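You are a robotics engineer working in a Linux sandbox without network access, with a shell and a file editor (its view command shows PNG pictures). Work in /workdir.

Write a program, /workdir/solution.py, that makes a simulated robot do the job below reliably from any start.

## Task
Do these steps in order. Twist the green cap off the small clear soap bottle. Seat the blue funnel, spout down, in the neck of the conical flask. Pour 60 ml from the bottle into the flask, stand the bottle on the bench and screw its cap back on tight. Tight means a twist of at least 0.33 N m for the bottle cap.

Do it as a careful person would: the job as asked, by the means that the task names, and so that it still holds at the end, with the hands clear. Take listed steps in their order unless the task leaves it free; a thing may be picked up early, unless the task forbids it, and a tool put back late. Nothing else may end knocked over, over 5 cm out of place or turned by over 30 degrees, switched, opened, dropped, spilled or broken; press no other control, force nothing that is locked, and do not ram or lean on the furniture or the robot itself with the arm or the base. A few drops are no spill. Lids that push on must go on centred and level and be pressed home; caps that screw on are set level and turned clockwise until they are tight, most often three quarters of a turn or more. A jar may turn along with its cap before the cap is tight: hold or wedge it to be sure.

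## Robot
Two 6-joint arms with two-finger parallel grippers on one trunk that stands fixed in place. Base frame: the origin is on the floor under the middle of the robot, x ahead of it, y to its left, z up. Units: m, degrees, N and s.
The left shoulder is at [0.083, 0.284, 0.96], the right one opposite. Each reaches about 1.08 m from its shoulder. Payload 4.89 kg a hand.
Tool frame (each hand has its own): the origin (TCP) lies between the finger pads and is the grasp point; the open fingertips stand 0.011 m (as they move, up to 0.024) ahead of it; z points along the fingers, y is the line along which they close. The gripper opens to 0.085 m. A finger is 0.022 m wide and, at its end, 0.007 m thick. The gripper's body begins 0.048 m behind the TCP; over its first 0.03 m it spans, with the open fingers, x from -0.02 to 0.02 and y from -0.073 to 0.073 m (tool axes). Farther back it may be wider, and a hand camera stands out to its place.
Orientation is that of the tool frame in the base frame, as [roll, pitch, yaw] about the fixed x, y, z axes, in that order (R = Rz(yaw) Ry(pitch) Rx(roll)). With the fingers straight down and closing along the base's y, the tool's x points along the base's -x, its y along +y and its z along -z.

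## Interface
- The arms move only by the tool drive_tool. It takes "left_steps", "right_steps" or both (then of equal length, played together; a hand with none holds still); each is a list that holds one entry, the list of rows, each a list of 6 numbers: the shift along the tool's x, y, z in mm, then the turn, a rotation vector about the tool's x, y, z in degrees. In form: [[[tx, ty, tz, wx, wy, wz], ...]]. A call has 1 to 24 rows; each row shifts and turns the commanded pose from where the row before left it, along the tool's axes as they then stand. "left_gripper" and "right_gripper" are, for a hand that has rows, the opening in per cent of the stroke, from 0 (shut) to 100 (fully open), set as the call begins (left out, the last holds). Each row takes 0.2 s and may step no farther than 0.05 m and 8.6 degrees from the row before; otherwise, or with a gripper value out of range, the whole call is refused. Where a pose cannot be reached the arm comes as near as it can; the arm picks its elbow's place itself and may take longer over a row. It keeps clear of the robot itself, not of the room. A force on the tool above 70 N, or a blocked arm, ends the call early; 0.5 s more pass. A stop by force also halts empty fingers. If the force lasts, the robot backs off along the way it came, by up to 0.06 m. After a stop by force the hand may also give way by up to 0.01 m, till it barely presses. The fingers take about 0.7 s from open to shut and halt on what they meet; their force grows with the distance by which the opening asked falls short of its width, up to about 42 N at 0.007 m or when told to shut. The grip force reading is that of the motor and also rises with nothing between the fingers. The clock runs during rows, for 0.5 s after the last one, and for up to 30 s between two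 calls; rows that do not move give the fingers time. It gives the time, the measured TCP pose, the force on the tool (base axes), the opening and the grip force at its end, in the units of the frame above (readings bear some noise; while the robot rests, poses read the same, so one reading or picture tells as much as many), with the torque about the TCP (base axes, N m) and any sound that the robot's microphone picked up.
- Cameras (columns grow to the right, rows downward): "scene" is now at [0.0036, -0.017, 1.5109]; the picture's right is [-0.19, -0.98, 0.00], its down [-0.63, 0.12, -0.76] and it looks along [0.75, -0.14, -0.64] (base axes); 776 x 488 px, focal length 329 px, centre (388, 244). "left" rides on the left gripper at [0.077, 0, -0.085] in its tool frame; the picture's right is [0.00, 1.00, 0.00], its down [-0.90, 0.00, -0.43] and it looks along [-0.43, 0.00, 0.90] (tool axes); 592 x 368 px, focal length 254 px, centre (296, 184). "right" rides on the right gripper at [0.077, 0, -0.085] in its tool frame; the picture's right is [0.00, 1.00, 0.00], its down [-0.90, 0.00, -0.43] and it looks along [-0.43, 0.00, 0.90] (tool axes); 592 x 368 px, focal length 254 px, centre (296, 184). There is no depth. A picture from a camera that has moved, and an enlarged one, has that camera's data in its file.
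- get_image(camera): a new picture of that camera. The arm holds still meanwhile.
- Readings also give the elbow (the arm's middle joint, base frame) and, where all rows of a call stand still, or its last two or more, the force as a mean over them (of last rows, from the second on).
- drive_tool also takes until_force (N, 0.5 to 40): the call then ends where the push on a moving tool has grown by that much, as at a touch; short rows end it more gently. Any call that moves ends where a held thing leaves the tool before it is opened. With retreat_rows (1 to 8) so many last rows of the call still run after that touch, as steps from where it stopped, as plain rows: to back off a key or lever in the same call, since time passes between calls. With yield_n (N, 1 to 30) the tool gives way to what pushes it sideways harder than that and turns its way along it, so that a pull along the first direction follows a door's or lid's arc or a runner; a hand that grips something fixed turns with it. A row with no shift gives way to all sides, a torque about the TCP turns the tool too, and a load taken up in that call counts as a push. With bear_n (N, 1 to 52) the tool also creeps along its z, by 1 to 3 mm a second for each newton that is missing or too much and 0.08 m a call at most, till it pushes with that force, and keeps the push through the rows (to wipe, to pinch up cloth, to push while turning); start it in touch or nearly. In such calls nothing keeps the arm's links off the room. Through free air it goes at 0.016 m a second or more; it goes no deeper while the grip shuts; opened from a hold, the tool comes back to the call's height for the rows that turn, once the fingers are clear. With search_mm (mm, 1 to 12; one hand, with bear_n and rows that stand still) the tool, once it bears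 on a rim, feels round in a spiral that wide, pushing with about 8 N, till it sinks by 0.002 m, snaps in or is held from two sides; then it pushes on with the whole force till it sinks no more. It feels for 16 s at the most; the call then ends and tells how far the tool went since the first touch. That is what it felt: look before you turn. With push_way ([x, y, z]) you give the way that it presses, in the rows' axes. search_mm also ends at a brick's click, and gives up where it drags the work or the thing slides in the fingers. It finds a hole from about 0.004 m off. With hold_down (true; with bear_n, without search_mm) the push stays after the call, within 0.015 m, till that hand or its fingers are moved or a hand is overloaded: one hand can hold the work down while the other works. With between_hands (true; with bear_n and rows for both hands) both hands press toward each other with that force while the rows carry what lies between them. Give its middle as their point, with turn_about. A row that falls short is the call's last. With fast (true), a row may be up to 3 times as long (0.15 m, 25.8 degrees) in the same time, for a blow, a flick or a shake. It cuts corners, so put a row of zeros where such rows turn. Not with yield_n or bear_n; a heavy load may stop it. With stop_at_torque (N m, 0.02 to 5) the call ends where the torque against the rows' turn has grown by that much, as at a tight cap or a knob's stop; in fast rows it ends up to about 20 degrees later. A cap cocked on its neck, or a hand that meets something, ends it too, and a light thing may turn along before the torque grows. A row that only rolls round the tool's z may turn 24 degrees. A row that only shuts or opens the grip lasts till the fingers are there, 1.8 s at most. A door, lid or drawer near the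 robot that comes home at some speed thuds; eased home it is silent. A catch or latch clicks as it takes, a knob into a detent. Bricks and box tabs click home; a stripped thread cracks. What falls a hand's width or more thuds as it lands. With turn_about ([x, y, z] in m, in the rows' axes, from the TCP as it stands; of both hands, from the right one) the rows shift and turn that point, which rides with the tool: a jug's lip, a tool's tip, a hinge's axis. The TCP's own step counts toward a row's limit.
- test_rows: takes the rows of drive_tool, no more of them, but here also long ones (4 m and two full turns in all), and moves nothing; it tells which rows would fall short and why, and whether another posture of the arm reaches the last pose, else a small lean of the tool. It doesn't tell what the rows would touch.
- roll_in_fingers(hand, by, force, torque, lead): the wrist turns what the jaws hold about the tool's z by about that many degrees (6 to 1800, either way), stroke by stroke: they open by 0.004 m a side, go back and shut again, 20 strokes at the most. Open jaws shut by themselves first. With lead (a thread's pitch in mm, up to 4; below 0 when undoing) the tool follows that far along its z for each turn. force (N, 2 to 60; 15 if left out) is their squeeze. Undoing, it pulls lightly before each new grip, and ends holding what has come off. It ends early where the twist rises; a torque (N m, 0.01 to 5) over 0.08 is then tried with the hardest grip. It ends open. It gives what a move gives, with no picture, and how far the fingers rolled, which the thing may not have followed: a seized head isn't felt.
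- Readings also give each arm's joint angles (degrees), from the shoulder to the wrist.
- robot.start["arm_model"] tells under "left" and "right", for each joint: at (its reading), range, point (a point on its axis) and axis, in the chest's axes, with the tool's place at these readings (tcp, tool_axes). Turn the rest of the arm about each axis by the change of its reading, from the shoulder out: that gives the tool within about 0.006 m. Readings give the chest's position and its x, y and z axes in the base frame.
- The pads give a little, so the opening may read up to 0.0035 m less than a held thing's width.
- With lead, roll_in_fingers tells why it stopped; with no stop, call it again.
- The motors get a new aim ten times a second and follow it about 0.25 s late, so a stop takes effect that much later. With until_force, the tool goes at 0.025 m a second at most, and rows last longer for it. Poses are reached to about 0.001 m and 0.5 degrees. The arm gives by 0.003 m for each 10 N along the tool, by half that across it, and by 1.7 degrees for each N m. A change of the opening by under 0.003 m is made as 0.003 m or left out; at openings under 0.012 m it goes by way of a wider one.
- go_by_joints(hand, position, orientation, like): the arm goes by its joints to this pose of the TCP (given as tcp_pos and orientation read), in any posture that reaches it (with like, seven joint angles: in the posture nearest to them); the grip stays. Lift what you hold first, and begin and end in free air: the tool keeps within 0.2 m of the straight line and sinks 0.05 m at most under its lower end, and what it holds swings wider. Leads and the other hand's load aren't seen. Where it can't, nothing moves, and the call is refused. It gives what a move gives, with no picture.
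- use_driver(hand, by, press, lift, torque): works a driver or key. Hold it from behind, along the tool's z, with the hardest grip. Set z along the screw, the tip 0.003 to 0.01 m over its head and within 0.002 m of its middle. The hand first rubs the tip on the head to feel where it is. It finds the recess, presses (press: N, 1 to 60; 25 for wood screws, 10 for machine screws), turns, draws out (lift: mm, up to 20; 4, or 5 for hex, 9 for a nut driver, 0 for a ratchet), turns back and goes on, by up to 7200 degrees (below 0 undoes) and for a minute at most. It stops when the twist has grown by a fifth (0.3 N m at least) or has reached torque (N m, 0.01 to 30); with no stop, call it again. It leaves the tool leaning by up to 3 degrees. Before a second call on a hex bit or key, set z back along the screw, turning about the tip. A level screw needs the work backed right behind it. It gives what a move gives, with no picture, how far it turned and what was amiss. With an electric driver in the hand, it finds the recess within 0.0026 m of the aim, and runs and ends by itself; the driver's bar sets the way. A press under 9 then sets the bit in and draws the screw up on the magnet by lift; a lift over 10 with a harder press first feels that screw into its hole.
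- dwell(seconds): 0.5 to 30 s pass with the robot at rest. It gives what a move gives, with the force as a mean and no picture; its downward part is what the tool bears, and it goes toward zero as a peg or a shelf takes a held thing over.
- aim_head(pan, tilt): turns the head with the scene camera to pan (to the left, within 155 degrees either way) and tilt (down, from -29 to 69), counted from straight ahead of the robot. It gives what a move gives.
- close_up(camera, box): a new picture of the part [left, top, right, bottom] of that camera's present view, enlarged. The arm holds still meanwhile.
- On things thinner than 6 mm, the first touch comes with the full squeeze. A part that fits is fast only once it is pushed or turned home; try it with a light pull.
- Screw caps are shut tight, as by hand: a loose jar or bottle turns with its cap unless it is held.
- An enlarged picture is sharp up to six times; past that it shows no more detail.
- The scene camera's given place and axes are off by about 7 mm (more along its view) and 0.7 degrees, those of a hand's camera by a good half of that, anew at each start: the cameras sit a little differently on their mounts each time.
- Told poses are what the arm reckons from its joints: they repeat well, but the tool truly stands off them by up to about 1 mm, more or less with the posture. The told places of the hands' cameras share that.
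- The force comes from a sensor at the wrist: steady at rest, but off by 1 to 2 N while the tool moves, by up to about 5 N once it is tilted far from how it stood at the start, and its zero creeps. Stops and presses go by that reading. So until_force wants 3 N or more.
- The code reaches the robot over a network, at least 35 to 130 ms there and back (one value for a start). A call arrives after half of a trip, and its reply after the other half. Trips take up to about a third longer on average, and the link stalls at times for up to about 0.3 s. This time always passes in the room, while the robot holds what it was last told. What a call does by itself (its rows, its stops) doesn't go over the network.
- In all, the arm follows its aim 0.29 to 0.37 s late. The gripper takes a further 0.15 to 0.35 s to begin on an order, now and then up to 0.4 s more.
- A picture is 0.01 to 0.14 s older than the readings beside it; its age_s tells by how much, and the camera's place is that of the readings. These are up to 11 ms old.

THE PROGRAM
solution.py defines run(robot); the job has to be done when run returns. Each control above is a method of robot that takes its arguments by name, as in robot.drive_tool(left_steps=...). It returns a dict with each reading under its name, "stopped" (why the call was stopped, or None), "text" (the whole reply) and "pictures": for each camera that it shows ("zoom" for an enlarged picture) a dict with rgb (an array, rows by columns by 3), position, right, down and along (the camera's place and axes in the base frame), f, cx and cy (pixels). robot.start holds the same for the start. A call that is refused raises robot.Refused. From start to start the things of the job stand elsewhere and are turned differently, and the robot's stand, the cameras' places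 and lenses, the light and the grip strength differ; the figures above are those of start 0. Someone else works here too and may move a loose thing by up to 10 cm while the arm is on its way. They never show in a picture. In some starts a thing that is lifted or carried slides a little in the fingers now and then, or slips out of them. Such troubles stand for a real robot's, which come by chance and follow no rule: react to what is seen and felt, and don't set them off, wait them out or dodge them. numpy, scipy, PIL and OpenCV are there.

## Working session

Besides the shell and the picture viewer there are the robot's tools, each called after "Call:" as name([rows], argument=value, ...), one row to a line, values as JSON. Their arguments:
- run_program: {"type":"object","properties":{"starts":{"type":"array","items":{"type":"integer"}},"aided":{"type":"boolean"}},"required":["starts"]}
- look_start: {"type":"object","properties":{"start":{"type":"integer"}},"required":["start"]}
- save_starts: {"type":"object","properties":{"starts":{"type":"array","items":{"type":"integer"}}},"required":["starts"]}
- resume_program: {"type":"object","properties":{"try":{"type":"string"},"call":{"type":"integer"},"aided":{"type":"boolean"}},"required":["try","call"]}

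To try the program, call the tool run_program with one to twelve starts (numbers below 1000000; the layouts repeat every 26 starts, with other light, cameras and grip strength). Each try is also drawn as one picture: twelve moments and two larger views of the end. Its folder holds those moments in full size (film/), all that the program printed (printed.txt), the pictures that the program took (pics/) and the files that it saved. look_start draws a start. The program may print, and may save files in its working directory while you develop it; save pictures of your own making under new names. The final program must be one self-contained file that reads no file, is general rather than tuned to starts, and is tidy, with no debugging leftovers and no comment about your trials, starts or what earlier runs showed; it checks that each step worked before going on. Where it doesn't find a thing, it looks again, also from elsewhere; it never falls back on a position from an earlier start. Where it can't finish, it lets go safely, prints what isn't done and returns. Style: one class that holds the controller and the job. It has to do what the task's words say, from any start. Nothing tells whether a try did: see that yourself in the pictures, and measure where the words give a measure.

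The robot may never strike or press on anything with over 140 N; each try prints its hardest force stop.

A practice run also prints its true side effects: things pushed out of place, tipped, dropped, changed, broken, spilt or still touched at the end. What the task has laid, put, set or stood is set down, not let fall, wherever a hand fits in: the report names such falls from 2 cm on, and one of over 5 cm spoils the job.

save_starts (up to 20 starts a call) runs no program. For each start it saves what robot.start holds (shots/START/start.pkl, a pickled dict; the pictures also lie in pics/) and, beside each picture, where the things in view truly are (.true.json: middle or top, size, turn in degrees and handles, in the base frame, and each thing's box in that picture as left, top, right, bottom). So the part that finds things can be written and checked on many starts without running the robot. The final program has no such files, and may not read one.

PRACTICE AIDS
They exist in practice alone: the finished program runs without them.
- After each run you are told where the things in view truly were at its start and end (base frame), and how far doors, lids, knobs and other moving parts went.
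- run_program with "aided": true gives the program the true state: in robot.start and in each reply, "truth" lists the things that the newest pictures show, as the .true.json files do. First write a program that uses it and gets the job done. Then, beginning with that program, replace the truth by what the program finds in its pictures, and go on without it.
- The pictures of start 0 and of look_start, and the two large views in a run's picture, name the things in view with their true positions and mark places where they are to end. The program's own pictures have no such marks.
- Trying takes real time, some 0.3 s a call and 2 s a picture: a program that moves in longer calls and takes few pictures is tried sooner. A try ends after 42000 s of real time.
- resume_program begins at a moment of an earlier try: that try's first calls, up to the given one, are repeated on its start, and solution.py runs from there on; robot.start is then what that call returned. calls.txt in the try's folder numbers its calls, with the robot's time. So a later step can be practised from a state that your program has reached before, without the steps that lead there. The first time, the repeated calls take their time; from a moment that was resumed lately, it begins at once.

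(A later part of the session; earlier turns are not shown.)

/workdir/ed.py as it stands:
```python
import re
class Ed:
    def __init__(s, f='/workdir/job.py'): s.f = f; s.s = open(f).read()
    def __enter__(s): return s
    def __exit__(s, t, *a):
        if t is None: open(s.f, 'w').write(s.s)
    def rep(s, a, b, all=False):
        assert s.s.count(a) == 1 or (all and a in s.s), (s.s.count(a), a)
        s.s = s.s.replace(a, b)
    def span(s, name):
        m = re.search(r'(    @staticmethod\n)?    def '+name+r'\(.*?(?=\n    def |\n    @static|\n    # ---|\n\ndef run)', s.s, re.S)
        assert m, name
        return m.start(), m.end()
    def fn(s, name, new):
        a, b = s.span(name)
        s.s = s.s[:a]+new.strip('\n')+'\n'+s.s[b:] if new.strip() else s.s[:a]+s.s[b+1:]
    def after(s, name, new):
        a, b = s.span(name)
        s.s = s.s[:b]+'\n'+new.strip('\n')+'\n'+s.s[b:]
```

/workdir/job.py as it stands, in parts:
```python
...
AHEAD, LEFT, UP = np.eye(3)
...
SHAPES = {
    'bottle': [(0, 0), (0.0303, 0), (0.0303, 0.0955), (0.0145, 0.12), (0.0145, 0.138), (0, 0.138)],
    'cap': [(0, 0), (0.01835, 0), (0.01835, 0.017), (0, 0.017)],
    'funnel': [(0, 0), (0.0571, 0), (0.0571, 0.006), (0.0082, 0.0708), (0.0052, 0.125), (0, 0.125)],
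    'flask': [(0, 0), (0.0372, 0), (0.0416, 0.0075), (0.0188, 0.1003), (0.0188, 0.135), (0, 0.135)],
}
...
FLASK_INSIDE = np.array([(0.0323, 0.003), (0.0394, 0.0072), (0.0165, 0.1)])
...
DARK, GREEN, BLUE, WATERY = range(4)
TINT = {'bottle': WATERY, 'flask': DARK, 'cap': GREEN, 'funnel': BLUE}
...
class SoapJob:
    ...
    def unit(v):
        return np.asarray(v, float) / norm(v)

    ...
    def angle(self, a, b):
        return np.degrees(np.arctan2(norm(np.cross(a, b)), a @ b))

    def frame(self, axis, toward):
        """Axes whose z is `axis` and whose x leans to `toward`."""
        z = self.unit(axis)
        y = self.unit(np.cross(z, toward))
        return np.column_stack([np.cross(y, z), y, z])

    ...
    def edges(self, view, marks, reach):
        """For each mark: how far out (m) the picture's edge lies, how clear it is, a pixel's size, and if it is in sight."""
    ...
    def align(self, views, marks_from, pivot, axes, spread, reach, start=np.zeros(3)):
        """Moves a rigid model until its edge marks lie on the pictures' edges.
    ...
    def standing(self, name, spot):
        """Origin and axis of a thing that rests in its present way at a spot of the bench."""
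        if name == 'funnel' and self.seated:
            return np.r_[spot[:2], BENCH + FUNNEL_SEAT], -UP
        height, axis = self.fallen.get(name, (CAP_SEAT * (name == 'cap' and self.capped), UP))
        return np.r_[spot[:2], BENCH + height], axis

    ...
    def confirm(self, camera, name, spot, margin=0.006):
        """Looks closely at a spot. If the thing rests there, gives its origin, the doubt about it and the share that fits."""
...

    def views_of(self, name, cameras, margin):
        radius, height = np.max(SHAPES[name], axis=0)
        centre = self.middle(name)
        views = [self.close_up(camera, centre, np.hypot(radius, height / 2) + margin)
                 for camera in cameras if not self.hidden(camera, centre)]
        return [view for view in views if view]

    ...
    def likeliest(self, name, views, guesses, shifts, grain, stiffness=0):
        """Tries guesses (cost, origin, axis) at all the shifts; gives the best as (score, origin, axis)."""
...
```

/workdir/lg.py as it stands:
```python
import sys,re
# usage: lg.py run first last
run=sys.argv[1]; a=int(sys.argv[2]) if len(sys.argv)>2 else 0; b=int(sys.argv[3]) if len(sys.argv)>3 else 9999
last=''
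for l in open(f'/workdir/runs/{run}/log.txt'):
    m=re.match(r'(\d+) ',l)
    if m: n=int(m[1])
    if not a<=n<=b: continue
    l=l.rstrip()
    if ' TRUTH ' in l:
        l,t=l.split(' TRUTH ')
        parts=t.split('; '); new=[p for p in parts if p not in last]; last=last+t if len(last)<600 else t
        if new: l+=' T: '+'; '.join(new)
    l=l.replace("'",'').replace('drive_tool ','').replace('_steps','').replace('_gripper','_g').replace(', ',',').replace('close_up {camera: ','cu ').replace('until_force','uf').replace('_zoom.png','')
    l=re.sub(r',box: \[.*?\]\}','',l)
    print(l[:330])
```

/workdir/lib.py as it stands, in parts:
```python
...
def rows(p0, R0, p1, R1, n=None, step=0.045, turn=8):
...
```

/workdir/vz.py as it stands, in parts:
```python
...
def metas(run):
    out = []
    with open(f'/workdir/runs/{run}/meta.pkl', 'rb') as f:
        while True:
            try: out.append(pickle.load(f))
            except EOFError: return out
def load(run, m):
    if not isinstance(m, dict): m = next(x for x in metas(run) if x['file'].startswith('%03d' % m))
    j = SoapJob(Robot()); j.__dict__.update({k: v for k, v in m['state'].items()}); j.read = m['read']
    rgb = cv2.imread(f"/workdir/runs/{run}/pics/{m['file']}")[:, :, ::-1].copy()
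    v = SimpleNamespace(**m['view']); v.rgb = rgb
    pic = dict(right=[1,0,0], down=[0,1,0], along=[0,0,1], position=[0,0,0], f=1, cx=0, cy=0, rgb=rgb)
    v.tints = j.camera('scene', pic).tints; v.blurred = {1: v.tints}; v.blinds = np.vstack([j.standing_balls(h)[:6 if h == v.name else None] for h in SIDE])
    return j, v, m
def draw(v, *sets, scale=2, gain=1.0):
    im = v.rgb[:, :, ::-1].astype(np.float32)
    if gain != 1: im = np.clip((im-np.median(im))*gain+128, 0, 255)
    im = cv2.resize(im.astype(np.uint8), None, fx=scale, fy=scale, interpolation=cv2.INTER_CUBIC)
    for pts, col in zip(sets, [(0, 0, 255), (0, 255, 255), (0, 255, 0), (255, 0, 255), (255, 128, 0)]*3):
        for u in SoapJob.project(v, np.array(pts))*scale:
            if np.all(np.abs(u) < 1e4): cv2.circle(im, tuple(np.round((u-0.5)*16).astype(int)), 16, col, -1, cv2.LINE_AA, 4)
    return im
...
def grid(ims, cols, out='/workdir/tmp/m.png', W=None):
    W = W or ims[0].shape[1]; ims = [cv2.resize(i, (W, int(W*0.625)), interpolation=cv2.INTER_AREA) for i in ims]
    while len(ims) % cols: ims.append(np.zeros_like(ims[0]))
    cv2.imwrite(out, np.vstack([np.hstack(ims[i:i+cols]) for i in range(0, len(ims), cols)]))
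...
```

View /workdir/tmp/m.png

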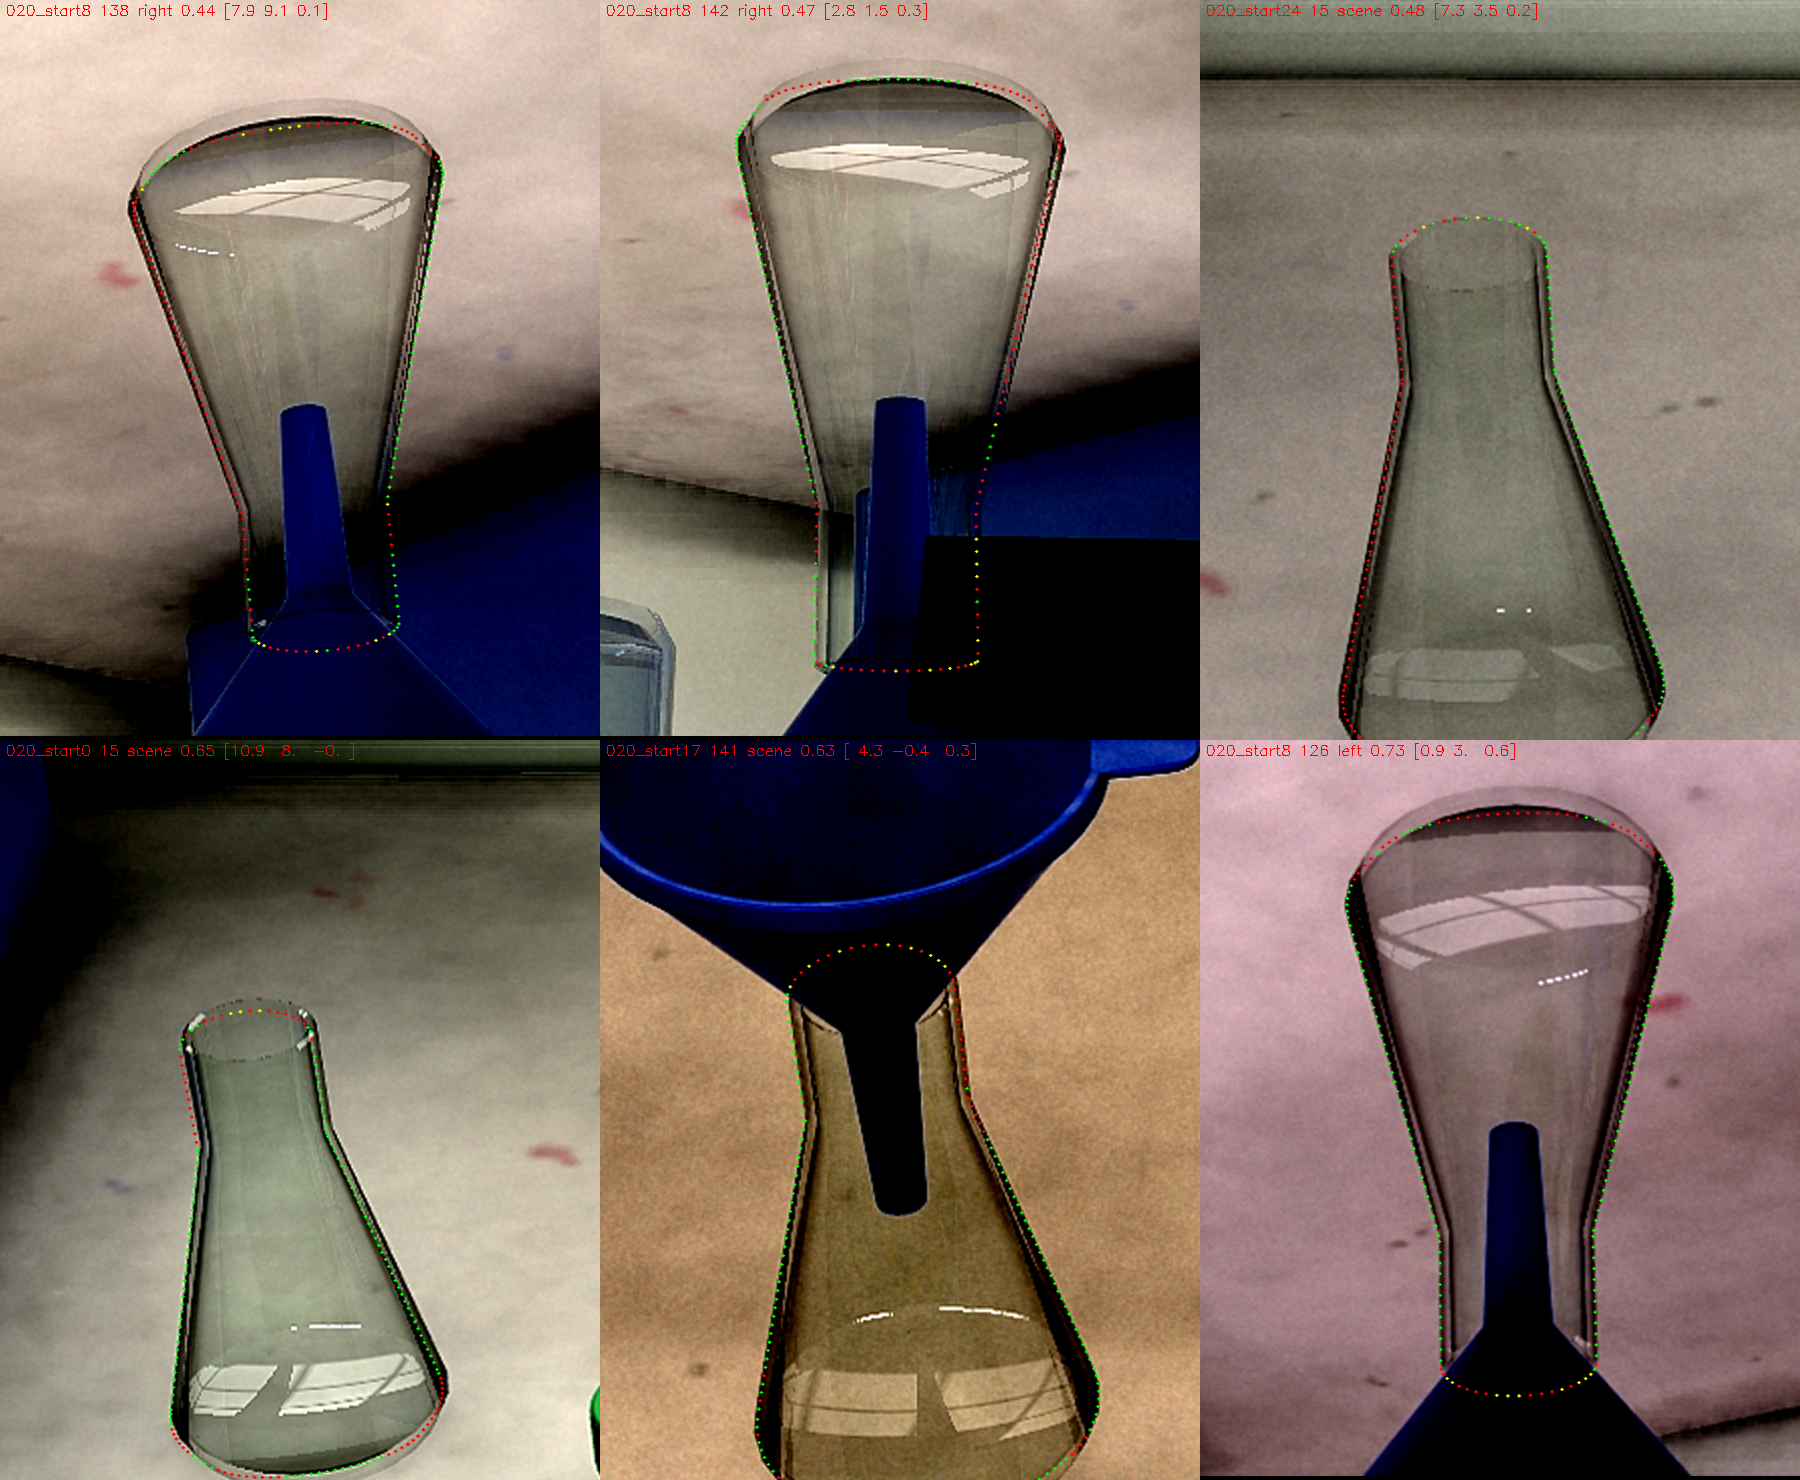

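```bash
cd /workdir; cat > ds.py <<'E'
"""Dataset of confirm calls: ds.py run..."""
from vz import *
import re
out=[]
for run in sys.argv[1:]:
    ms={m['n']:m for m in metas(run)}; seen=[]
    for l in open(f'runs/{run}/log.txt'):
        g=re.match(r'(\d+)    # confirm (\w+) (\w+) \[(.*)\] (\S+)',l)
        if not g: continue
        m=ms[int(g[1])]; name=g[3]; o=np.array(g[4].split(),float)
        if any(n==name and norm(e-m['view']['eye'])<0.003 and norm(q-o)<0.01 for n,e,q in seen): continue
        seen.append((name,m['view']['eye'],o))
        key={'bottle':'soap bottle','flask':'conical flask','cap':'soap bottle' if m['state']['capped'] else 'bottle cap','funnel':'funnel'}[name]
        if key not in m['truth']: continue
        T=m['truth'][key]; t=np.array(T['centre'][:2])
        if name=='funnel': t=t-0.01*np.array([np.cos(np.radians(T['yaw'])),np.sin(np.radians(T['yaw']))])
        out.append(dict(run=run,m=m,name=name,o=o,t=t,share=float(g[5])))
pickle.dump(out,open('tmp/ds.pkl','wb')); print(len(out),{n:sum(x['name']==n for x in out) for n in SHAPES})
E
python ds.py $(cd runs; ls -d 019* 020*); cat > ev2.py <<'E'
from vz import *
name=sys.argv[1]; rows=[]
for d in pickle.load(open('tmp/ds.pkl','rb')):
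    if d['name']!=name: continue
    j,v,m=load(d['run'],d['m']); raw=v.name=='scene' and not m['state']['mount']['scene'][0].any()
    true=norm(d['o'][:2]-d['t'])<(0.03 if raw else 0.02)
    j.close_up=lambda *a: v; j.hidden=lambda *a: False; got=[]; j.note=lambda *w: got.append(w)
    s=j.confirm(v.name,name,np.r_[(d['t'] if true and not raw else d['o'][:2]),0]+np.array([0.002,-0.002,0]),0.009)
    o=got[0][3]; e=o[:2]-d['t']; u=j.unit((o-v.eye)[:2]); el=90-j.angle(v.eye-o,UP)
    mah=np.sqrt(e@np.linalg.solve(s.doubt,e)) if s and not raw and true else np.nan
    rows.append(dict(true=true,raw=raw,share=got[0][4],extra=got[0][6:],mah=mah,along=e@u*1000,across=(u[0]*e[1]-u[1]*e[0])*1000,tag=f"{d['run'][1:]}:{m['n']}{v.name[0]}{'S'*j.seated} d={norm(v.eye-o):.2f} el={el:.0f}",old=d['share']))
pickle.dump(rows,open('tmp/rows.pkl','wb'))
T=[r for r in rows if r['true']]; F=[r for r in rows if not r['true']]
f=lambda r:f"{r['tag']} sh {r['share']} (old {r['old']}) {r['extra']} al {r['along']:.1f} ac {r['across']:.1f} mah {r['mah']:.1f}"
k=int(sys.argv[2]) if len(sys.argv)>2 else 12
print('TRUE',len(T),np.percentile([r['share'] for r in T],[5,10,25,50])); [print('  ',f(r)) for r in sorted(T,key=lambda r:r['share'])[:k]]
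print('FALSE',len(F)); [print('  ',f(r)) for r in sorted(F,key=lambda r:-r['share'])[:k//2]]
G=[r for r in T if r['mah']==r['mah']]; print('mah',np.percentile([r['mah'] for r in G],[50,90,100]).round(1),'along',np.mean([r['along'] for r in G]).round(1),np.std([r['along'] for r in G]).round(1),'across',np.std([r['across'] for r in G]).round(1)); [print('  ',f(r)) for r in sorted(G,key=lambda r:-r['mah'])[:k//2]]
E
time python ev2.py flask 20
```

```text
821 {'bottle': 213, 'cap': 214, 'funnel': 111, 'flask': 283}
TRUE 174 [0.2265 0.316  0.52   0.69  ]
   20_start17:158lS d=0.59 el=43 sh 0.09 (old 0.14) () al 12.5 ac -3.1 mah nan
   19_start1:136lS d=0.33 el=58 sh 0.17 (old 0.17) () al 1.9 ac -9.5 mah nan
   20_start11:146lS d=0.37 el=51 sh 0.17 (old 0.17) () al -0.4 ac 1.7 mah nan
   20_start11:230lS d=0.37 el=50 sh 0.18 (old 0.18) () al 3.9 ac -0.9 mah nan
   20_start5:22l d=0.33 el=58 sh 0.19 (old 0.16) () al 6.9 ac -6.2 mah nan
   20_start8:141lS d=0.32 el=58 sh 0.2 (old 0.26) () al 1.9 ac -12.0 mah nan
   20_start0:187lS d=0.33 el=58 sh 0.21 (old 0.33) () al 1.2 ac -8.7 mah nan
   20_start17:417rS d=0.32 el=58 sh 0.21 (old 0.3) () al -1.0 ac 0.9 mah nan
   20_start11:167lS d=0.33 el=57 sh 0.22 (old 0.22) () al 8.3 ac -2.1 mah nan
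   20_start17:145rS d=0.32 el=58 sh 0.23 (old 0.23) () al -0.7 ac 1.0 mah nan
   20_start19:205rS d=0.37 el=51 sh 0.25 (old 0.21) () al 2.1 ac 1.1 mah nan
   20_start17:268rS d=0.33 el=56 sh 0.27 (old 0.27) () al 11.1 ac 2.3 mah nan
   20_start7:131lS d=0.33 el=57 sh 0.27 (old 0.27) () al 9.8 ac 1.4 mah nan
   20_start15:155lS d=0.32 el=57 sh 0.28 (old 0.28) () al 9.5 ac -3.3 mah nan
   20_start17:16l d=0.57 el=44 sh 0.3 (old 0.3) () al -2.7 ac -1.8 mah nan
   20_start15:156rS d=0.46 el=25 sh 0.31 (old 0.57) () al 3.4 ac 0.0 mah nan
   20_start8:208lS d=0.33 el=56 sh 0.31 (old 0.31) () al 14.1 ac -2.0 mah nan
   20_start8:212lS d=0.32 el=59 sh 0.31 (old 0.17) () al -0.5 ac -0.1 mah nan
   20_start17:146lS d=0.45 el=25 sh 0.33 (old 0.33) () al 0.7 ac -5.2 mah nan
   20_start17:109l d=0.37 el=71 sh 0.34 (old 0.34) () al -3.5 ac -2.9 mah nan
FALSE 109
   20_start5:23r d=0.80 el=30 sh 0.57 (old 0.58) () al -21.8 ac -3.4 mah nan
   20_start17:148rS d=0.29 el=68 sh 0.43 (old 0.43) () al -41.0 ac 79.4 mah nan
   20_start11:46r d=1.02 el=23 sh 0.41 (old 0.27) () al 183.8 ac 15.7 mah nan
   20_start8:150rS d=0.56 el=20 sh 0.41 (old 0.4) () al 117.5 ac 0.1 mah nan
   20_start8:218rS d=0.52 el=22 sh 0.4 (old 0.41) () al 67.6 ac -0.5 mah nan
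   20_start8:280rS d=0.59 el=19 sh 0.38 (old 0.33) () al 150.3 ac 0.5 mah nan
   20_start0:169rS d=1.10 el=21 sh 0.37 (old 0.37) () al 144.4 ac 2.1 mah nan
   20_start0:170rS d=1.14 el=21 sh 0.35 (old 0.36) () al 184.1 ac -3.8 mah nan
   20_start15:142lS d=0.30 el=71 sh 0.33 (old 0.33) () al -13.4 ac -200.1 mah nan
   20_start17:262rS d=0.31 el=63 sh 0.33 (old 0.31) () al -7.3 ac 82.8 mah nan
mah [0.7 1.5 2.7] along 0.3 3.7 across 1.7
   20_start0:41l d=0.45 el=40 sh 0.75 (old 0.55) () al 3.7 ac 5.5 mah 2.7
   19_start1:55r d=0.34 el=59 sh 0.73 (old 0.66) () al 5.7 ac -1.2 mah 2.5
   20_start0:155lS d=0.35 el=56 sh 0.54 (old 0.54) () al -1.4 ac 4.6 mah 2.5
   20_start0:153lS d=0.72 el=44 sh 0.7 (old 0.7) () al -3.3 ac 5.8 mah 2.0
   19_start1:16r d=0.56 el=47 sh 0.78 (old 0.92) () al -3.5 ac -4.1 mah 1.9
   19_start1:132lS d=0.37 el=22 sh 0.65 (old 0.84) () al -1.6 ac -3.7 mah 1.8
   20_start9:154sS d=1.23 el=35 sh 0.56 (old 0.56) () al 11.0 ac -5.5 mah 1.8
   20_start9:139lS d=0.75 el=42 sh 0.81 (old 0.81) () al -9.0 ac -0.4 mah 1.7
   19_start3:217rS d=0.27 el=35 sh 0.75 (old 0.83) () al -0.8 ac 2.8 mah 1.6
   19_start3:130rS d=0.26 el=31 sh 0.83 (old 0.88) () al -1.3 ac 2.7 mah 1.6
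real	0m13.153s
user	0m12.406s
sys	0m0.401s
```

```bash
cd /workdir; cat > t.py <<'E'
from ed import Ed
with Ed() as e:
    e.rep("FLASK_INSIDE = np.array([(0.0323, 0.003), (0.0394, 0.0072), (0.0165, 0.1)])",
          "FLASK_INSIDE = [(0, 0.003), (0.0323, 0.003), (0.0394, 0.0072), (0.0165, 0.1), (0.0165, 0.135), (0, 0.135)]")
    e.rep("radii, heights = FLASK_INSIDE.T", "radii, heights = np.array(FLASK_INSIDE[1:-1]).T")
    e.rep('''    def outline(self, name, origin, axis, eye):
        """Points and outward normals of a thing's outline as seen from `eye`, and the tint that shows it."""
        r, s = np.array(SHAPES[name]).T
''', '''    def silhouette(self, shape, origin, axis, eye):
        """Points on a shape's silhouette as seen from `eye`, with their outward normals, radial ways and heights."""
        r, s = np.array(shape).T
''')
    a = e.s.index("        if name == 'bottle':\n            # The label"); b = e.s.index("    @staticmethod\n    def flat_normals")
    e.s = e.s[:a] + '''        return points[free], normals[free], radial[free], height[free]

    def outline(self, name, origin, axis, eye):
        """Edge marks of a thing as seen from `eye`: points, outward normals and the tint that shows them."""
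        points, normals, radial, height = self.silhouette(SHAPES[name], origin, axis, eye)
        clear = np.full(len(points), True)
        if name == 'bottle':
            # The label hides its middle, and lower down the liquid shows better than the wall round it.
            clear = abs(height[:, 0] - 0.044) > 0.031
            points = points - (height < 0.044) * (0.002 * radial - 0.0045 * (height == 0) * axis)
        if name == 'flask':
            # The glass shows as a double line at the sides; of its foot only the floor within shows.
            clear = abs(radial @ self.frame(axis, eye - origin)[:, 0]) < P['side']
            within, outward, _, high = self.silhouette(FLASK_INSIDE, origin, axis, eye)
            points, normals = np.vstack([points, within]), np.vstack([normals, outward])
            clear = np.r_[clear & (height[:, 0] < P['top']), high[:, 0] < P['inner']]
        return points[clear], normals[clear], np.full(clear.sum(), TINT[name])

''' + e.s[b:]
    e.rep("DARK, GREEN, BLUE, WATERY = range(4)", "import os; P = eval(os.environ.get('P', 'dict(side=0.6, top=0.134, inner=0.134)'))\nDARK, GREEN, BLUE, WATERY = range(4)")
E
python t.py; for p in "dict(side=0.6,top=0.134,inner=0.134)" "dict(side=0.6,top=0.134,inner=0.01)"  "dict(side=0.75,top=0.136,inner=0.01)" "dict(side=0.6,top=0.0,inner=0.134)"; do echo $p; P=$p python ev2.py flask 6; done
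```

```text
dict(side=0.6,top=0.134,inner=0.134)
TRUE 174 [0.233  0.393  0.5725 0.75  ]
   20_start15:155lS d=0.32 el=58 sh 0.11 (old 0.28) () al 0.1 ac -11.3 mah nan
   20_start5:22l d=0.33 el=57 sh 0.12 (old 0.16) () al 8.2 ac -9.5 mah nan
   20_start8:141lS d=0.33 el=58 sh 0.12 (old 0.26) () al 5.3 ac -10.9 mah nan
   20_start8:212lS d=0.33 el=58 sh 0.15 (old 0.17) () al 4.0 ac -11.3 mah nan
   20_start0:187lS d=0.33 el=57 sh 0.19 (old 0.33) () al 7.5 ac -7.9 mah nan
   20_start17:158lS d=0.58 el=43 sh 0.19 (old 0.14) () al 9.9 ac -4.1 mah nan
FALSE 109
   20_start5:23r d=0.80 el=30 sh 0.66 (old 0.58) () al -21.8 ac -3.1 mah nan
   20_start8:218rS d=0.52 el=22 sh 0.41 (old 0.41) () al 68.2 ac -0.5 mah nan
   20_start11:46r d=1.01 el=23 sh 0.38 (old 0.27) () al 179.9 ac 15.7 mah nan
mah [0.7 1.5 5.2] along -0.3 3.6 across 1.6
   20_start19:40l d=0.37 el=54 sh 0.6 (old 0.75) () al 13.0 ac 0.9 mah 5.2
   20_start0:41l d=0.45 el=40 sh 0.89 (old 0.55) () al 1.6 ac 5.5 mah 2.5
   20_start0:153lS d=0.72 el=44 sh 0.87 (old 0.7) () al -3.2 ac 5.9 mah 2.0
dict(side=0.6,top=0.134,inner=0.01)
TRUE 174 [0.2165 0.326  0.55   0.74  ]
   20_start17:158lS d=0.58 el=43 sh 0.08 (old 0.14) () al 9.5 ac -3.5 mah nan
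   20_start8:141lS d=0.32 el=59 sh 0.15 (old 0.26) () al -1.5 ac -12.4 mah nan
   19_start1:136lS d=0.33 el=60 sh 0.16 (old 0.17) () al -6.4 ac -10.5 mah nan
   20_start5:22l d=0.34 el=57 sh 0.17 (old 0.16) () al 9.9 ac -6.4 mah nan
   20_start0:187lS d=0.33 el=58 sh 0.18 (old 0.33) () al -0.4 ac -9.3 mah nan
   20_start11:146lS d=0.37 el=50 sh 0.18 (old 0.17) () al 3.7 ac -0.9 mah nan
FALSE 109
   20_start5:23r d=0.80 el=30 sh 0.7 (old 0.58) () al -21.8 ac -3.2 mah nan
   20_start11:46r d=1.01 el=23 sh 0.43 (old 0.27) () al 179.9 ac 15.7 mah nan
   20_start17:148rS d=0.29 el=68 sh 0.43 (old 0.43) () al -41.0 ac 79.4 mah nan
mah [0.7 1.5 2.8] along -0.4 3.5 across 1.6
   19_start2:199lS d=0.71 el=45 sh 0.55 (old 0.59) () al 11.3 ac 3.6 mah 2.8
   19_start1:16r d=0.55 el=47 sh 0.59 (old 0.92) () al -8.1 ac -3.7 mah 2.6
   20_start0:41l d=0.45 el=40 sh 0.85 (old 0.55) () al 1.9 ac 5.5 mah 2.5
dict(side=0.75,top=0.136,inner=0.01)
TRUE 174 [0.203 0.296 0.55  0.74 ]
   20_start17:158lS d=0.58 el=43 sh 0.1 (old 0.14) () al 9.5 ac -3.9 mah nan
   19_start1:136lS d=0.33 el=59 sh 0.13 (old 0.17) () al -2.3 ac -10.0 mah nan
   20_start11:146lS d=0.37 el=52 sh 0.15 (old 0.17) () al -10.7 ac 0.2 mah nan
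   20_start8:208lS d=0.32 el=58 sh 0.15 (old 0.31) () al 1.2 ac -11.9 mah nan
   20_start11:230lS d=0.37 el=50 sh 0.16 (old 0.18) () al 3.9 ac -0.9 mah nan
   20_start8:141lS d=0.32 el=59 sh 0.16 (old 0.26) () al -0.6 ac -12.4 mah nan
FALSE 109
   20_start5:23r d=0.80 el=30 sh 0.66 (old 0.58) () al -21.9 ac -3.3 mah nan
   20_start11:46r d=1.01 el=23 sh 0.41 (old 0.27) () al 180.0 ac 15.7 mah nan
   20_start17:148rS d=0.29 el=68 sh 0.4 (old 0.43) () al -41.0 ac 79.4 mah nan
mah [0.7 1.5 2.5] along -0.4 3.4 across 1.6
   20_start0:41l d=0.45 el=40 sh 0.81 (old 0.55) () al 1.8 ac 5.5 mah 2.5
   20_start0:153lS d=0.72 el=44 sh 0.78 (old 0.7) () al -3.1 ac 5.9 mah 2.0
   19_start1:16r d=0.56 el=47 sh 0.79 (old 0.92) () al -3.4 ac -4.2 mah 1.9
dict(side=0.6,top=0.0,inner=0.134)
TRUE 174 [0.21  0.343 0.53  0.68 ]
   20_start0:187lS d=0.32 el=58 sh 0.16 (old 0.33) () al -1.9 ac -6.5 mah nan
   20_start15:155lS d=0.32 el=58 sh 0.16 (old 0.28) () al 5.0 ac -10.9 mah nan
   20_start17:268rS d=0.32 el=57 sh 0.16 (old 0.27) () al 4.4 ac -1.7 mah nan
   20_start5:22l d=0.33 el=58 sh 0.16 (old 0.16) () al 6.8 ac -8.3 mah nan
   20_start11:167lS d=0.33 el=58 sh 0.17 (old 0.22) () al -1.2 ac -0.8 mah nan
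   20_start8:141lS d=0.32 el=59 sh 0.19 (old 0.26) () al -0.7 ac -10.0 mah nan
FALSE 109
   20_start5:23r d=0.80 el=30 sh 0.67 (old 0.58) () al -21.7 ac -5.5 mah nan
   20_start8:218rS d=0.52 el=22 sh 0.56 (old 0.41) () al 67.8 ac -0.1 mah nan
   20_start8:152rS d=0.52 el=21 sh 0.48 (old 0.35) () al 76.9 ac 0.0 mah nan
mah [0.8 2.2 5.5] along -0.3 5.2 across 1.7
   20_start8:30l d=0.46 el=46 sh 0.76 (old 0.91) () al 17.9 ac -1.3 mah 5.5
   20_start19:40l d=0.37 el=54 sh 0.65 (old 0.75) () al 12.8 ac 1.0 mah 5.1
   19_start1:234lS d=0.37 el=48 sh 0.58 (old 0.74) () al 13.0 ac 2.0 mah 4.6
```

```bash
cd /workdir; cat > show.py <<'E'
from vz import *
name=sys.argv[1]; ims=[]
D=[d for d in pickle.load(open('tmp/ds.pkl','rb')) if d['name']==name]; rows=pickle.load(open('tmp/rows.pkl','rb'))
sel=[(d,r) for d,r in zip(D,rows) if eval(sys.argv[2],r.copy())]
print(len(sel))
for d,r in sel[:int(sys.argv[3]) if len(sys.argv)>3 else 12]:
    j,v,m=load(d['run'],d['m']); o,ax=j.standing(name,d['t'] if r['true'] and not r['raw'] else d['o'])
    o=o+[0.002,-0.002,0]
    st=j.likeliest(name,[v],[(0,o,ax)],j.grid(6,6,1)*0.0015,0.0015)[1]-o
    sh,_,(share,)=j.align([v],lambda e:j.outline(name,o,ax,e),o,np.eye(3),[0.02,0.02,0.001,0,0,0],0.003,st)
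    mk=j.outline(name,o+sh,ax,v.eye); miss,clear,px,seen=j.edges(v,mk,0.0003); ok=abs(miss)<np.maximum(1.3*px,0.0006)
    im=draw(v,mk[0][~ok&seen],mk[0][ok&(clear<0.5)&seen],mk[0][ok&(clear>=0.5)&seen],mk[0][~seen],scale=1.5,gain=1.5)
    cv2.putText(im,r['tag']+f" {share:.2f} al {r['along']:.0f}",(5,25),0,0.8,(0,0,255),2); w=im.shape[1]; ims.append(cv2.resize(im[:,w//5:w-w//5],(450,466),interpolation=cv2.INTER_AREA))
while len(ims)%4: ims.append(0*ims[0])
cv2.imwrite('tmp/m.png',np.vstack([np.hstack(ims[i:i+4]) for i in range(0,len(ims),4)]))
E
python ev2.py flask 0 >/dev/null; python show.py flask "true and (mah>4 or (0.38<share<0.56 and 'start17' not in tag))" 12
```

```text
20
```

View /workdir/tmp/m.png

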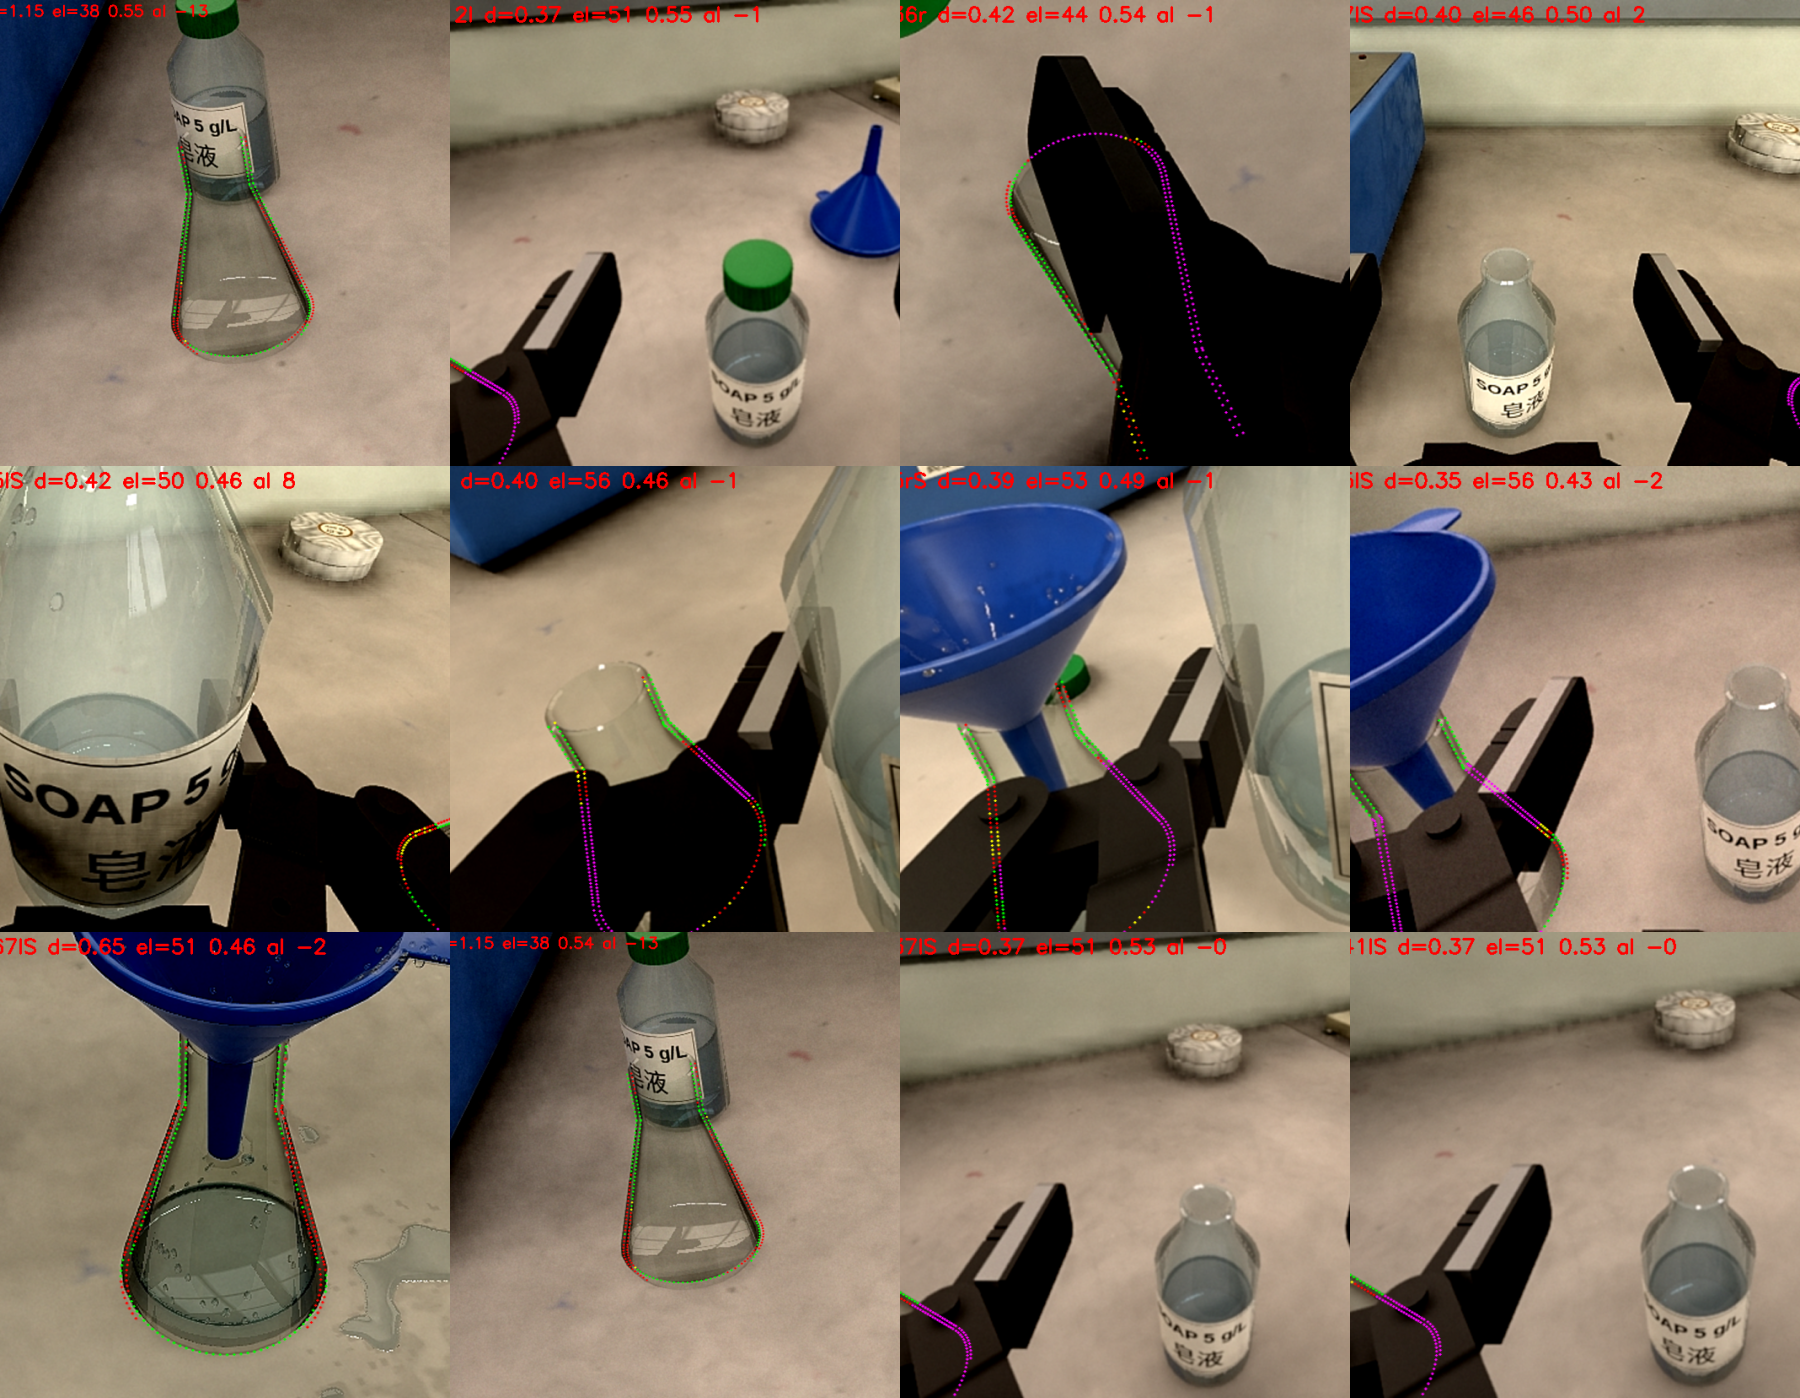

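```bash
cd /workdir; python - <<'E'
import pickle
rows=pickle.load(open('tmp/rows.pkl','rb'))
print([r['tag'] for r in rows if 'd=0.65 el=51' in r['tag']])
E
for s in 0 4 5 6 7 11 15 19; do echo $s $(grep -h "STOCK\|DOSE" runs/020_start$s/log.txt | sed 's/    # / /; s/content /c/; s/STOCK/S/; s/DOSE/D/' | tr '\n' '|'); done
```

```text
['20_start11:267lS d=0.65 el=51']
0 192 S 0 c250|195 D 76.8 8|201 S 0 c196.3|204 D 80.4 8|210 S 0 c164.8|212 D 84.0 8|218 S 0 c133.0|220 D 87.6 8|228 S 32.2 c103.6|230 D 90.2 8|238 S 52.7 c80.7|240 D 91.1 3|246 S 58.4 c74.4|248 D 90.0 3|254 S 60.2 c72.6|
4 119 S 0 c250|121 D 76.8 8|127 S 0 c196.3|128 D 80.4 8|134 S 0 c164.8|136 D 84.0 8|142 S 0 c133.0|144 D 87.6 8|152 S 16.9 c100.7|154 D 93.0 8|162 S 58.4 c66.8|164 D 91.1 3|170 S 61.0 c68.0|
5 141 S 0 c250|143 D 76.8 8|149 S 0 c196.3|150 D 80.4 8|156 S 0 c164.8|158 D 84.0 8|166 S 37.8 c135.7|168 D 85.7 8|174 S 54.9 c117.5|176 D 86.3 3|182 S 59.3 c111.1|
6 139 S 0 c250|141 D 76.8 8|147 S 0 c196.3|149 D 80.4 8|155 S 0 c164.8|157 D 84.0 8|163 S 0 c133.0|165 D 87.6 8|171 S 27.5 c103.0|173 D 91.1 8|181 S 54.1 c76.5|183 D 91.4 3|191 S 60.6 c73.7|
7 136 S 0 c250|138 D 76.8 8|144 S 0 c196.3|146 D 80.4 8|154 S 19.4 c164.7|155 D 84.6 8|163 S 51.8 c131.9|164 D 85.2 3|170 S 59.3 c125.8|
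11 180 S 0 c250|183 D 76.8 8|189 S 0 c196.3|191 D 80.4 8|197 S 0 c164.8|199 D 84.0 8|205 S 38.7 c135.7|207 D 85.6 8|215 S 60.2 c120.0|
15 160 S 0 c250|163 D 76.8 8|169 S 0 c196.3|171 D 80.4 8|177 S 0 c164.8|179 D 84.0 8|185 S 0 c133.0|188 D 87.6 8|194 S 33.2 c103.7|196 D 90.1 8|204 S 54.5 c81.7|206 D 90.6 3|214 S 58.9 c75.5|
19 139 S 0 c250|141 D 76.8 8|147 S 0 c196.3|149 D 80.4 8|157 S 16.9 c164.0|159 D 85.0 8|167 S 49.2 c128.3|169 D 86.1 3|177 S 56.7 c117.9|179 D 85.7 3|187 S 59.7 c113.3|
```

```bash
cd /workdir; python lg.py 020_start11 165 222 | grep -v "floor\|# level\|dwell" | cut -c1-200; python - <<'E'
from vz import *
ims=[]
for m in metas('020_start11'):
    if 168<=m['n']<=232 and ('views_of' in m['caller'] or 'confirm' in m['caller'] or m['n'] in (205,215)):
        im=cv2.imread(f"runs/020_start11/pics/{m['file']}"); cv2.putText(im,f"{m['n']} {m['view']['name']}",(5,25),0,0.8,(0,0,255),2); ims.append(im)
grid(ims[-16:],4,W=450)
E
```

```text
165 {left: 10} t=233.3 p=[0.8114,0.0835,0.9866] F=[-3.0,3.0,1.4] T=[0.09,0.43,-0.34] w=0.0588/53.4 q=[84.3,22.1,-91.1,0.0]
166 {right: 13} t=236.6 p=[0.6648,-0.0031,0.9783] F=[1.0,0.0,-0.2] T=[-0.02,0.12,0.02] w=0.0848/0.0 q=[103.6,165.2,70.1,-24.5]
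167 cu left -> 191 T: bottle [0.813,0.083,0.96] y-85.0 t0; funnel [0.855,0.212,0.936] y-130.0 t178; flask [0.861,0.219,0.867] y85.0 t0; cap [0.813,-0.346,0.809] y83.0 t0
167    # confirm left flask [0.8686 0.2229 0.8   ] 0.22 -0.0002
168 cu right -> 192
168    # confirm right flask [0.8618 0.2193 0.8   ] 0.44 0.0006
169 get_image {camera: left} -> 193_left.png
170 cu left -> 194
170    # confirm left flask [0.9315 0.2069 0.8   ] 0.2 0.0002
171 cu left -> 195
171    # confirm left flask [0.9173 0.2387 0.8   ] 0.23 0.0
172 cu left -> 196
172    # confirm left flask [0.8758 0.1803 0.8   ] 0.24 -0.0002
173 cu left -> 197
173    # confirm left flask [1.0105 0.3193 0.8   ] 0.33 -0.0001
174 get_image {camera: right} -> 198_right.png
175 cu right -> 199
175    # confirm right flask [0.9287 0.3912 0.8   ] 0.21 0.0002
176 cu right -> 200
176    # confirm right flask [0.8602 0.218  0.8   ] 0.65 0.0003
178 cu right -> 203
180 cu right -> 205
180    # STOCK 0 content 250
181 cu scene -> 206
182 cu left -> 207
183 cu right -> 208
183    # refine bottle [0.0012 0.0007 0.0007] 0.96 [0.17 0.53 0.76]
183    # examine bottle [ 0.0028 -0.0021  0.0009] 1.0 0.18
183    #    err [ 5.9 -0.2 55.2] tilt 1.0 true 0
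183    # DOSE 76.8 8
184 {left: 12} t=245.7 p=[0.8157,0.1061,1.0337] F=[-3.1,3.2,0.8] T=[0.24,0.33,-0.31] w=0.0588/53.3 q=[86.3,24.1,-80.3,62.2]
185 {left: 19} t=250.1 p=[0.8154,0.1043,1.0323] F=[-2.5,3.4,0.6] T=[0.23,0.32,-0.36] w=0.0588/53.8 q=[85.9,23.2,-80.1,60.5]
187 cu right -> 212 T: bottle [0.811,0.082,1.02] y-69.0 t61
189 cu right -> 215
189    # STOCK 0 content 196.3
190 cu left -> 216
191 cu right -> 217
191    # refine bottle [-0.0013 -0.0015  0.0002] 0.25 [0.61 0.38]
191    # examine bottle [ 0.0004  0.001  -0.0004] 0.3 0.15
191    #    err [16.7 45.5 27. ] tilt 60.0 true 61
191    # DOSE 80.4 8
192 {left: 1} t=255.6 p=[0.8171,0.1088,1.0346] F=[-2.6,3.0,0.5] T=[0.22,0.28,-0.31] w=0.0588/53.2 q=[86.3,24.1,-79.2,65.6]
193 {left: 19} t=260.0 p=[0.8169,0.1076,1.0324] F=[-3.2,3.5,1.1] T=[0.24,0.34,-0.35] w=0.0588/53.9 q=[86.2,23.8,-79.4,63.8]
195 cu right -> 221 T: bottle [0.812,0.084,1.021] y-66.0 t64
197 cu right -> 223
197    # STOCK 0 content 164.8
198 cu left -> 224
199 cu right -> 225
199    # refine bottle [-0.0001 -0.0011 -0.0007] 0.09 [0.55 0.61]
199    # examine bottle [-0.0182 -0.0001  0.0004] 5.9 0.13
199    #    err [18.5 30.1 16. ] tilt 63.6 true 64
199    # DOSE 84.0 8
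200 {left: 2} t=265.5 p=[0.8186,0.1299,1.0422] F=[-2.8,3.1,1.0] T=[0.21,0.38,-0.34] w=0.0588/53.8 q=[88.2,27.2,-84.5,69.7]
201 {left: 19} t=269.9 p=[0.8179,0.1273,1.0411] F=[-2.5,3.3,1.3] T=[0.23,0.4,-0.39] w=0.0588/53.8 q=[88.4,27.9,-84.7,67.9]
203 cu right -> 230 T: bottle [0.815,0.103,1.032] y-60.0 t68; funnel [0.855,0.212,0.936] y-129.0 t177
205 cu right -> 232
205    # STOCK 38.7 content 135.7
206 cu left -> 233
207 cu right -> 234
207    # refine bottle [-0.0002 -0.0006  0.0002] 0.5 [0.59 0.66]
207    # examine bottle [-0.0071 -0.0002 -0.0002] 4.2 0.21
207    #    err [18.1 24.5 11.8] tilt 66.8 true 68
207    # DOSE 85.6 8
208 {left: 1} t=275.5 p=[0.8154,0.1384,1.0434] F=[-3.0,2.6,0.8] T=[0.2,0.34,-0.32] w=0.0588/53.6 q=[89.9,30.5,-89.5,71.6]
209 {left: 19} t=279.9 p=[0.816,0.1352,1.0435] F=[-3.2,3.3,1.2] T=[0.19,0.39,-0.4] w=0.0588/53.4 q=[89.3,29.7,-89.8,70.0]
211 cu right -> 238 T: bottle [0.816,0.111,1.034] y-54.0 t71
213 cu right -> 240 T: bottle [0.816,0.111,1.035] y-54.0 t71
215 cu right -> 243
215    # STOCK 60.2 content 120.0
216 {left: 13} t=289.4 p=[0.8031,0.0849,1.0077] F=[-3.6,3.3,1.4] T=[0.18,0.43,-0.35] w=0.0588/53.5 q=[90.9,37.1,-91.0,1.1]
217 {right: 13} t=292.6 p=[0.5498,-0.3598,1.201] F=[1.6,1.5,1.2] T=[-0.22,0.28,-0.11] w=0.0848/0.1 q=[118.8,125.4,50.8,-47.8]
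217    # STATE pour_217 at call 217
218 {left: 5} t=294.3 p=[0.798,0.0065,1.0368] F=[-3.3,3.8,1.5] T=[0.3,0.4,-0.3] w=0.0588/53.9 q=[84.1,31.2,-77.4,1.9]
219 cu right -> 247 T: bottle [0.802,0.003,1.011] y-101.0 t10
219    # confirm right flask [0.8619 0.2196 0.8   ] 0.53 0.0005
220 {left: 5} t=296.1 p=[0.8012,0.006,0.8977] F=[-3.0,1.7,20.2] T=[0.28,0.58,-0.16] w=0.0588/53.6 q=[88.3,47.9,-76.7,1.9]
221 cu scene -> 249 T: bottle [0.805,0.003,0.873] y-101.0 t9
222 cu left -> 250
```

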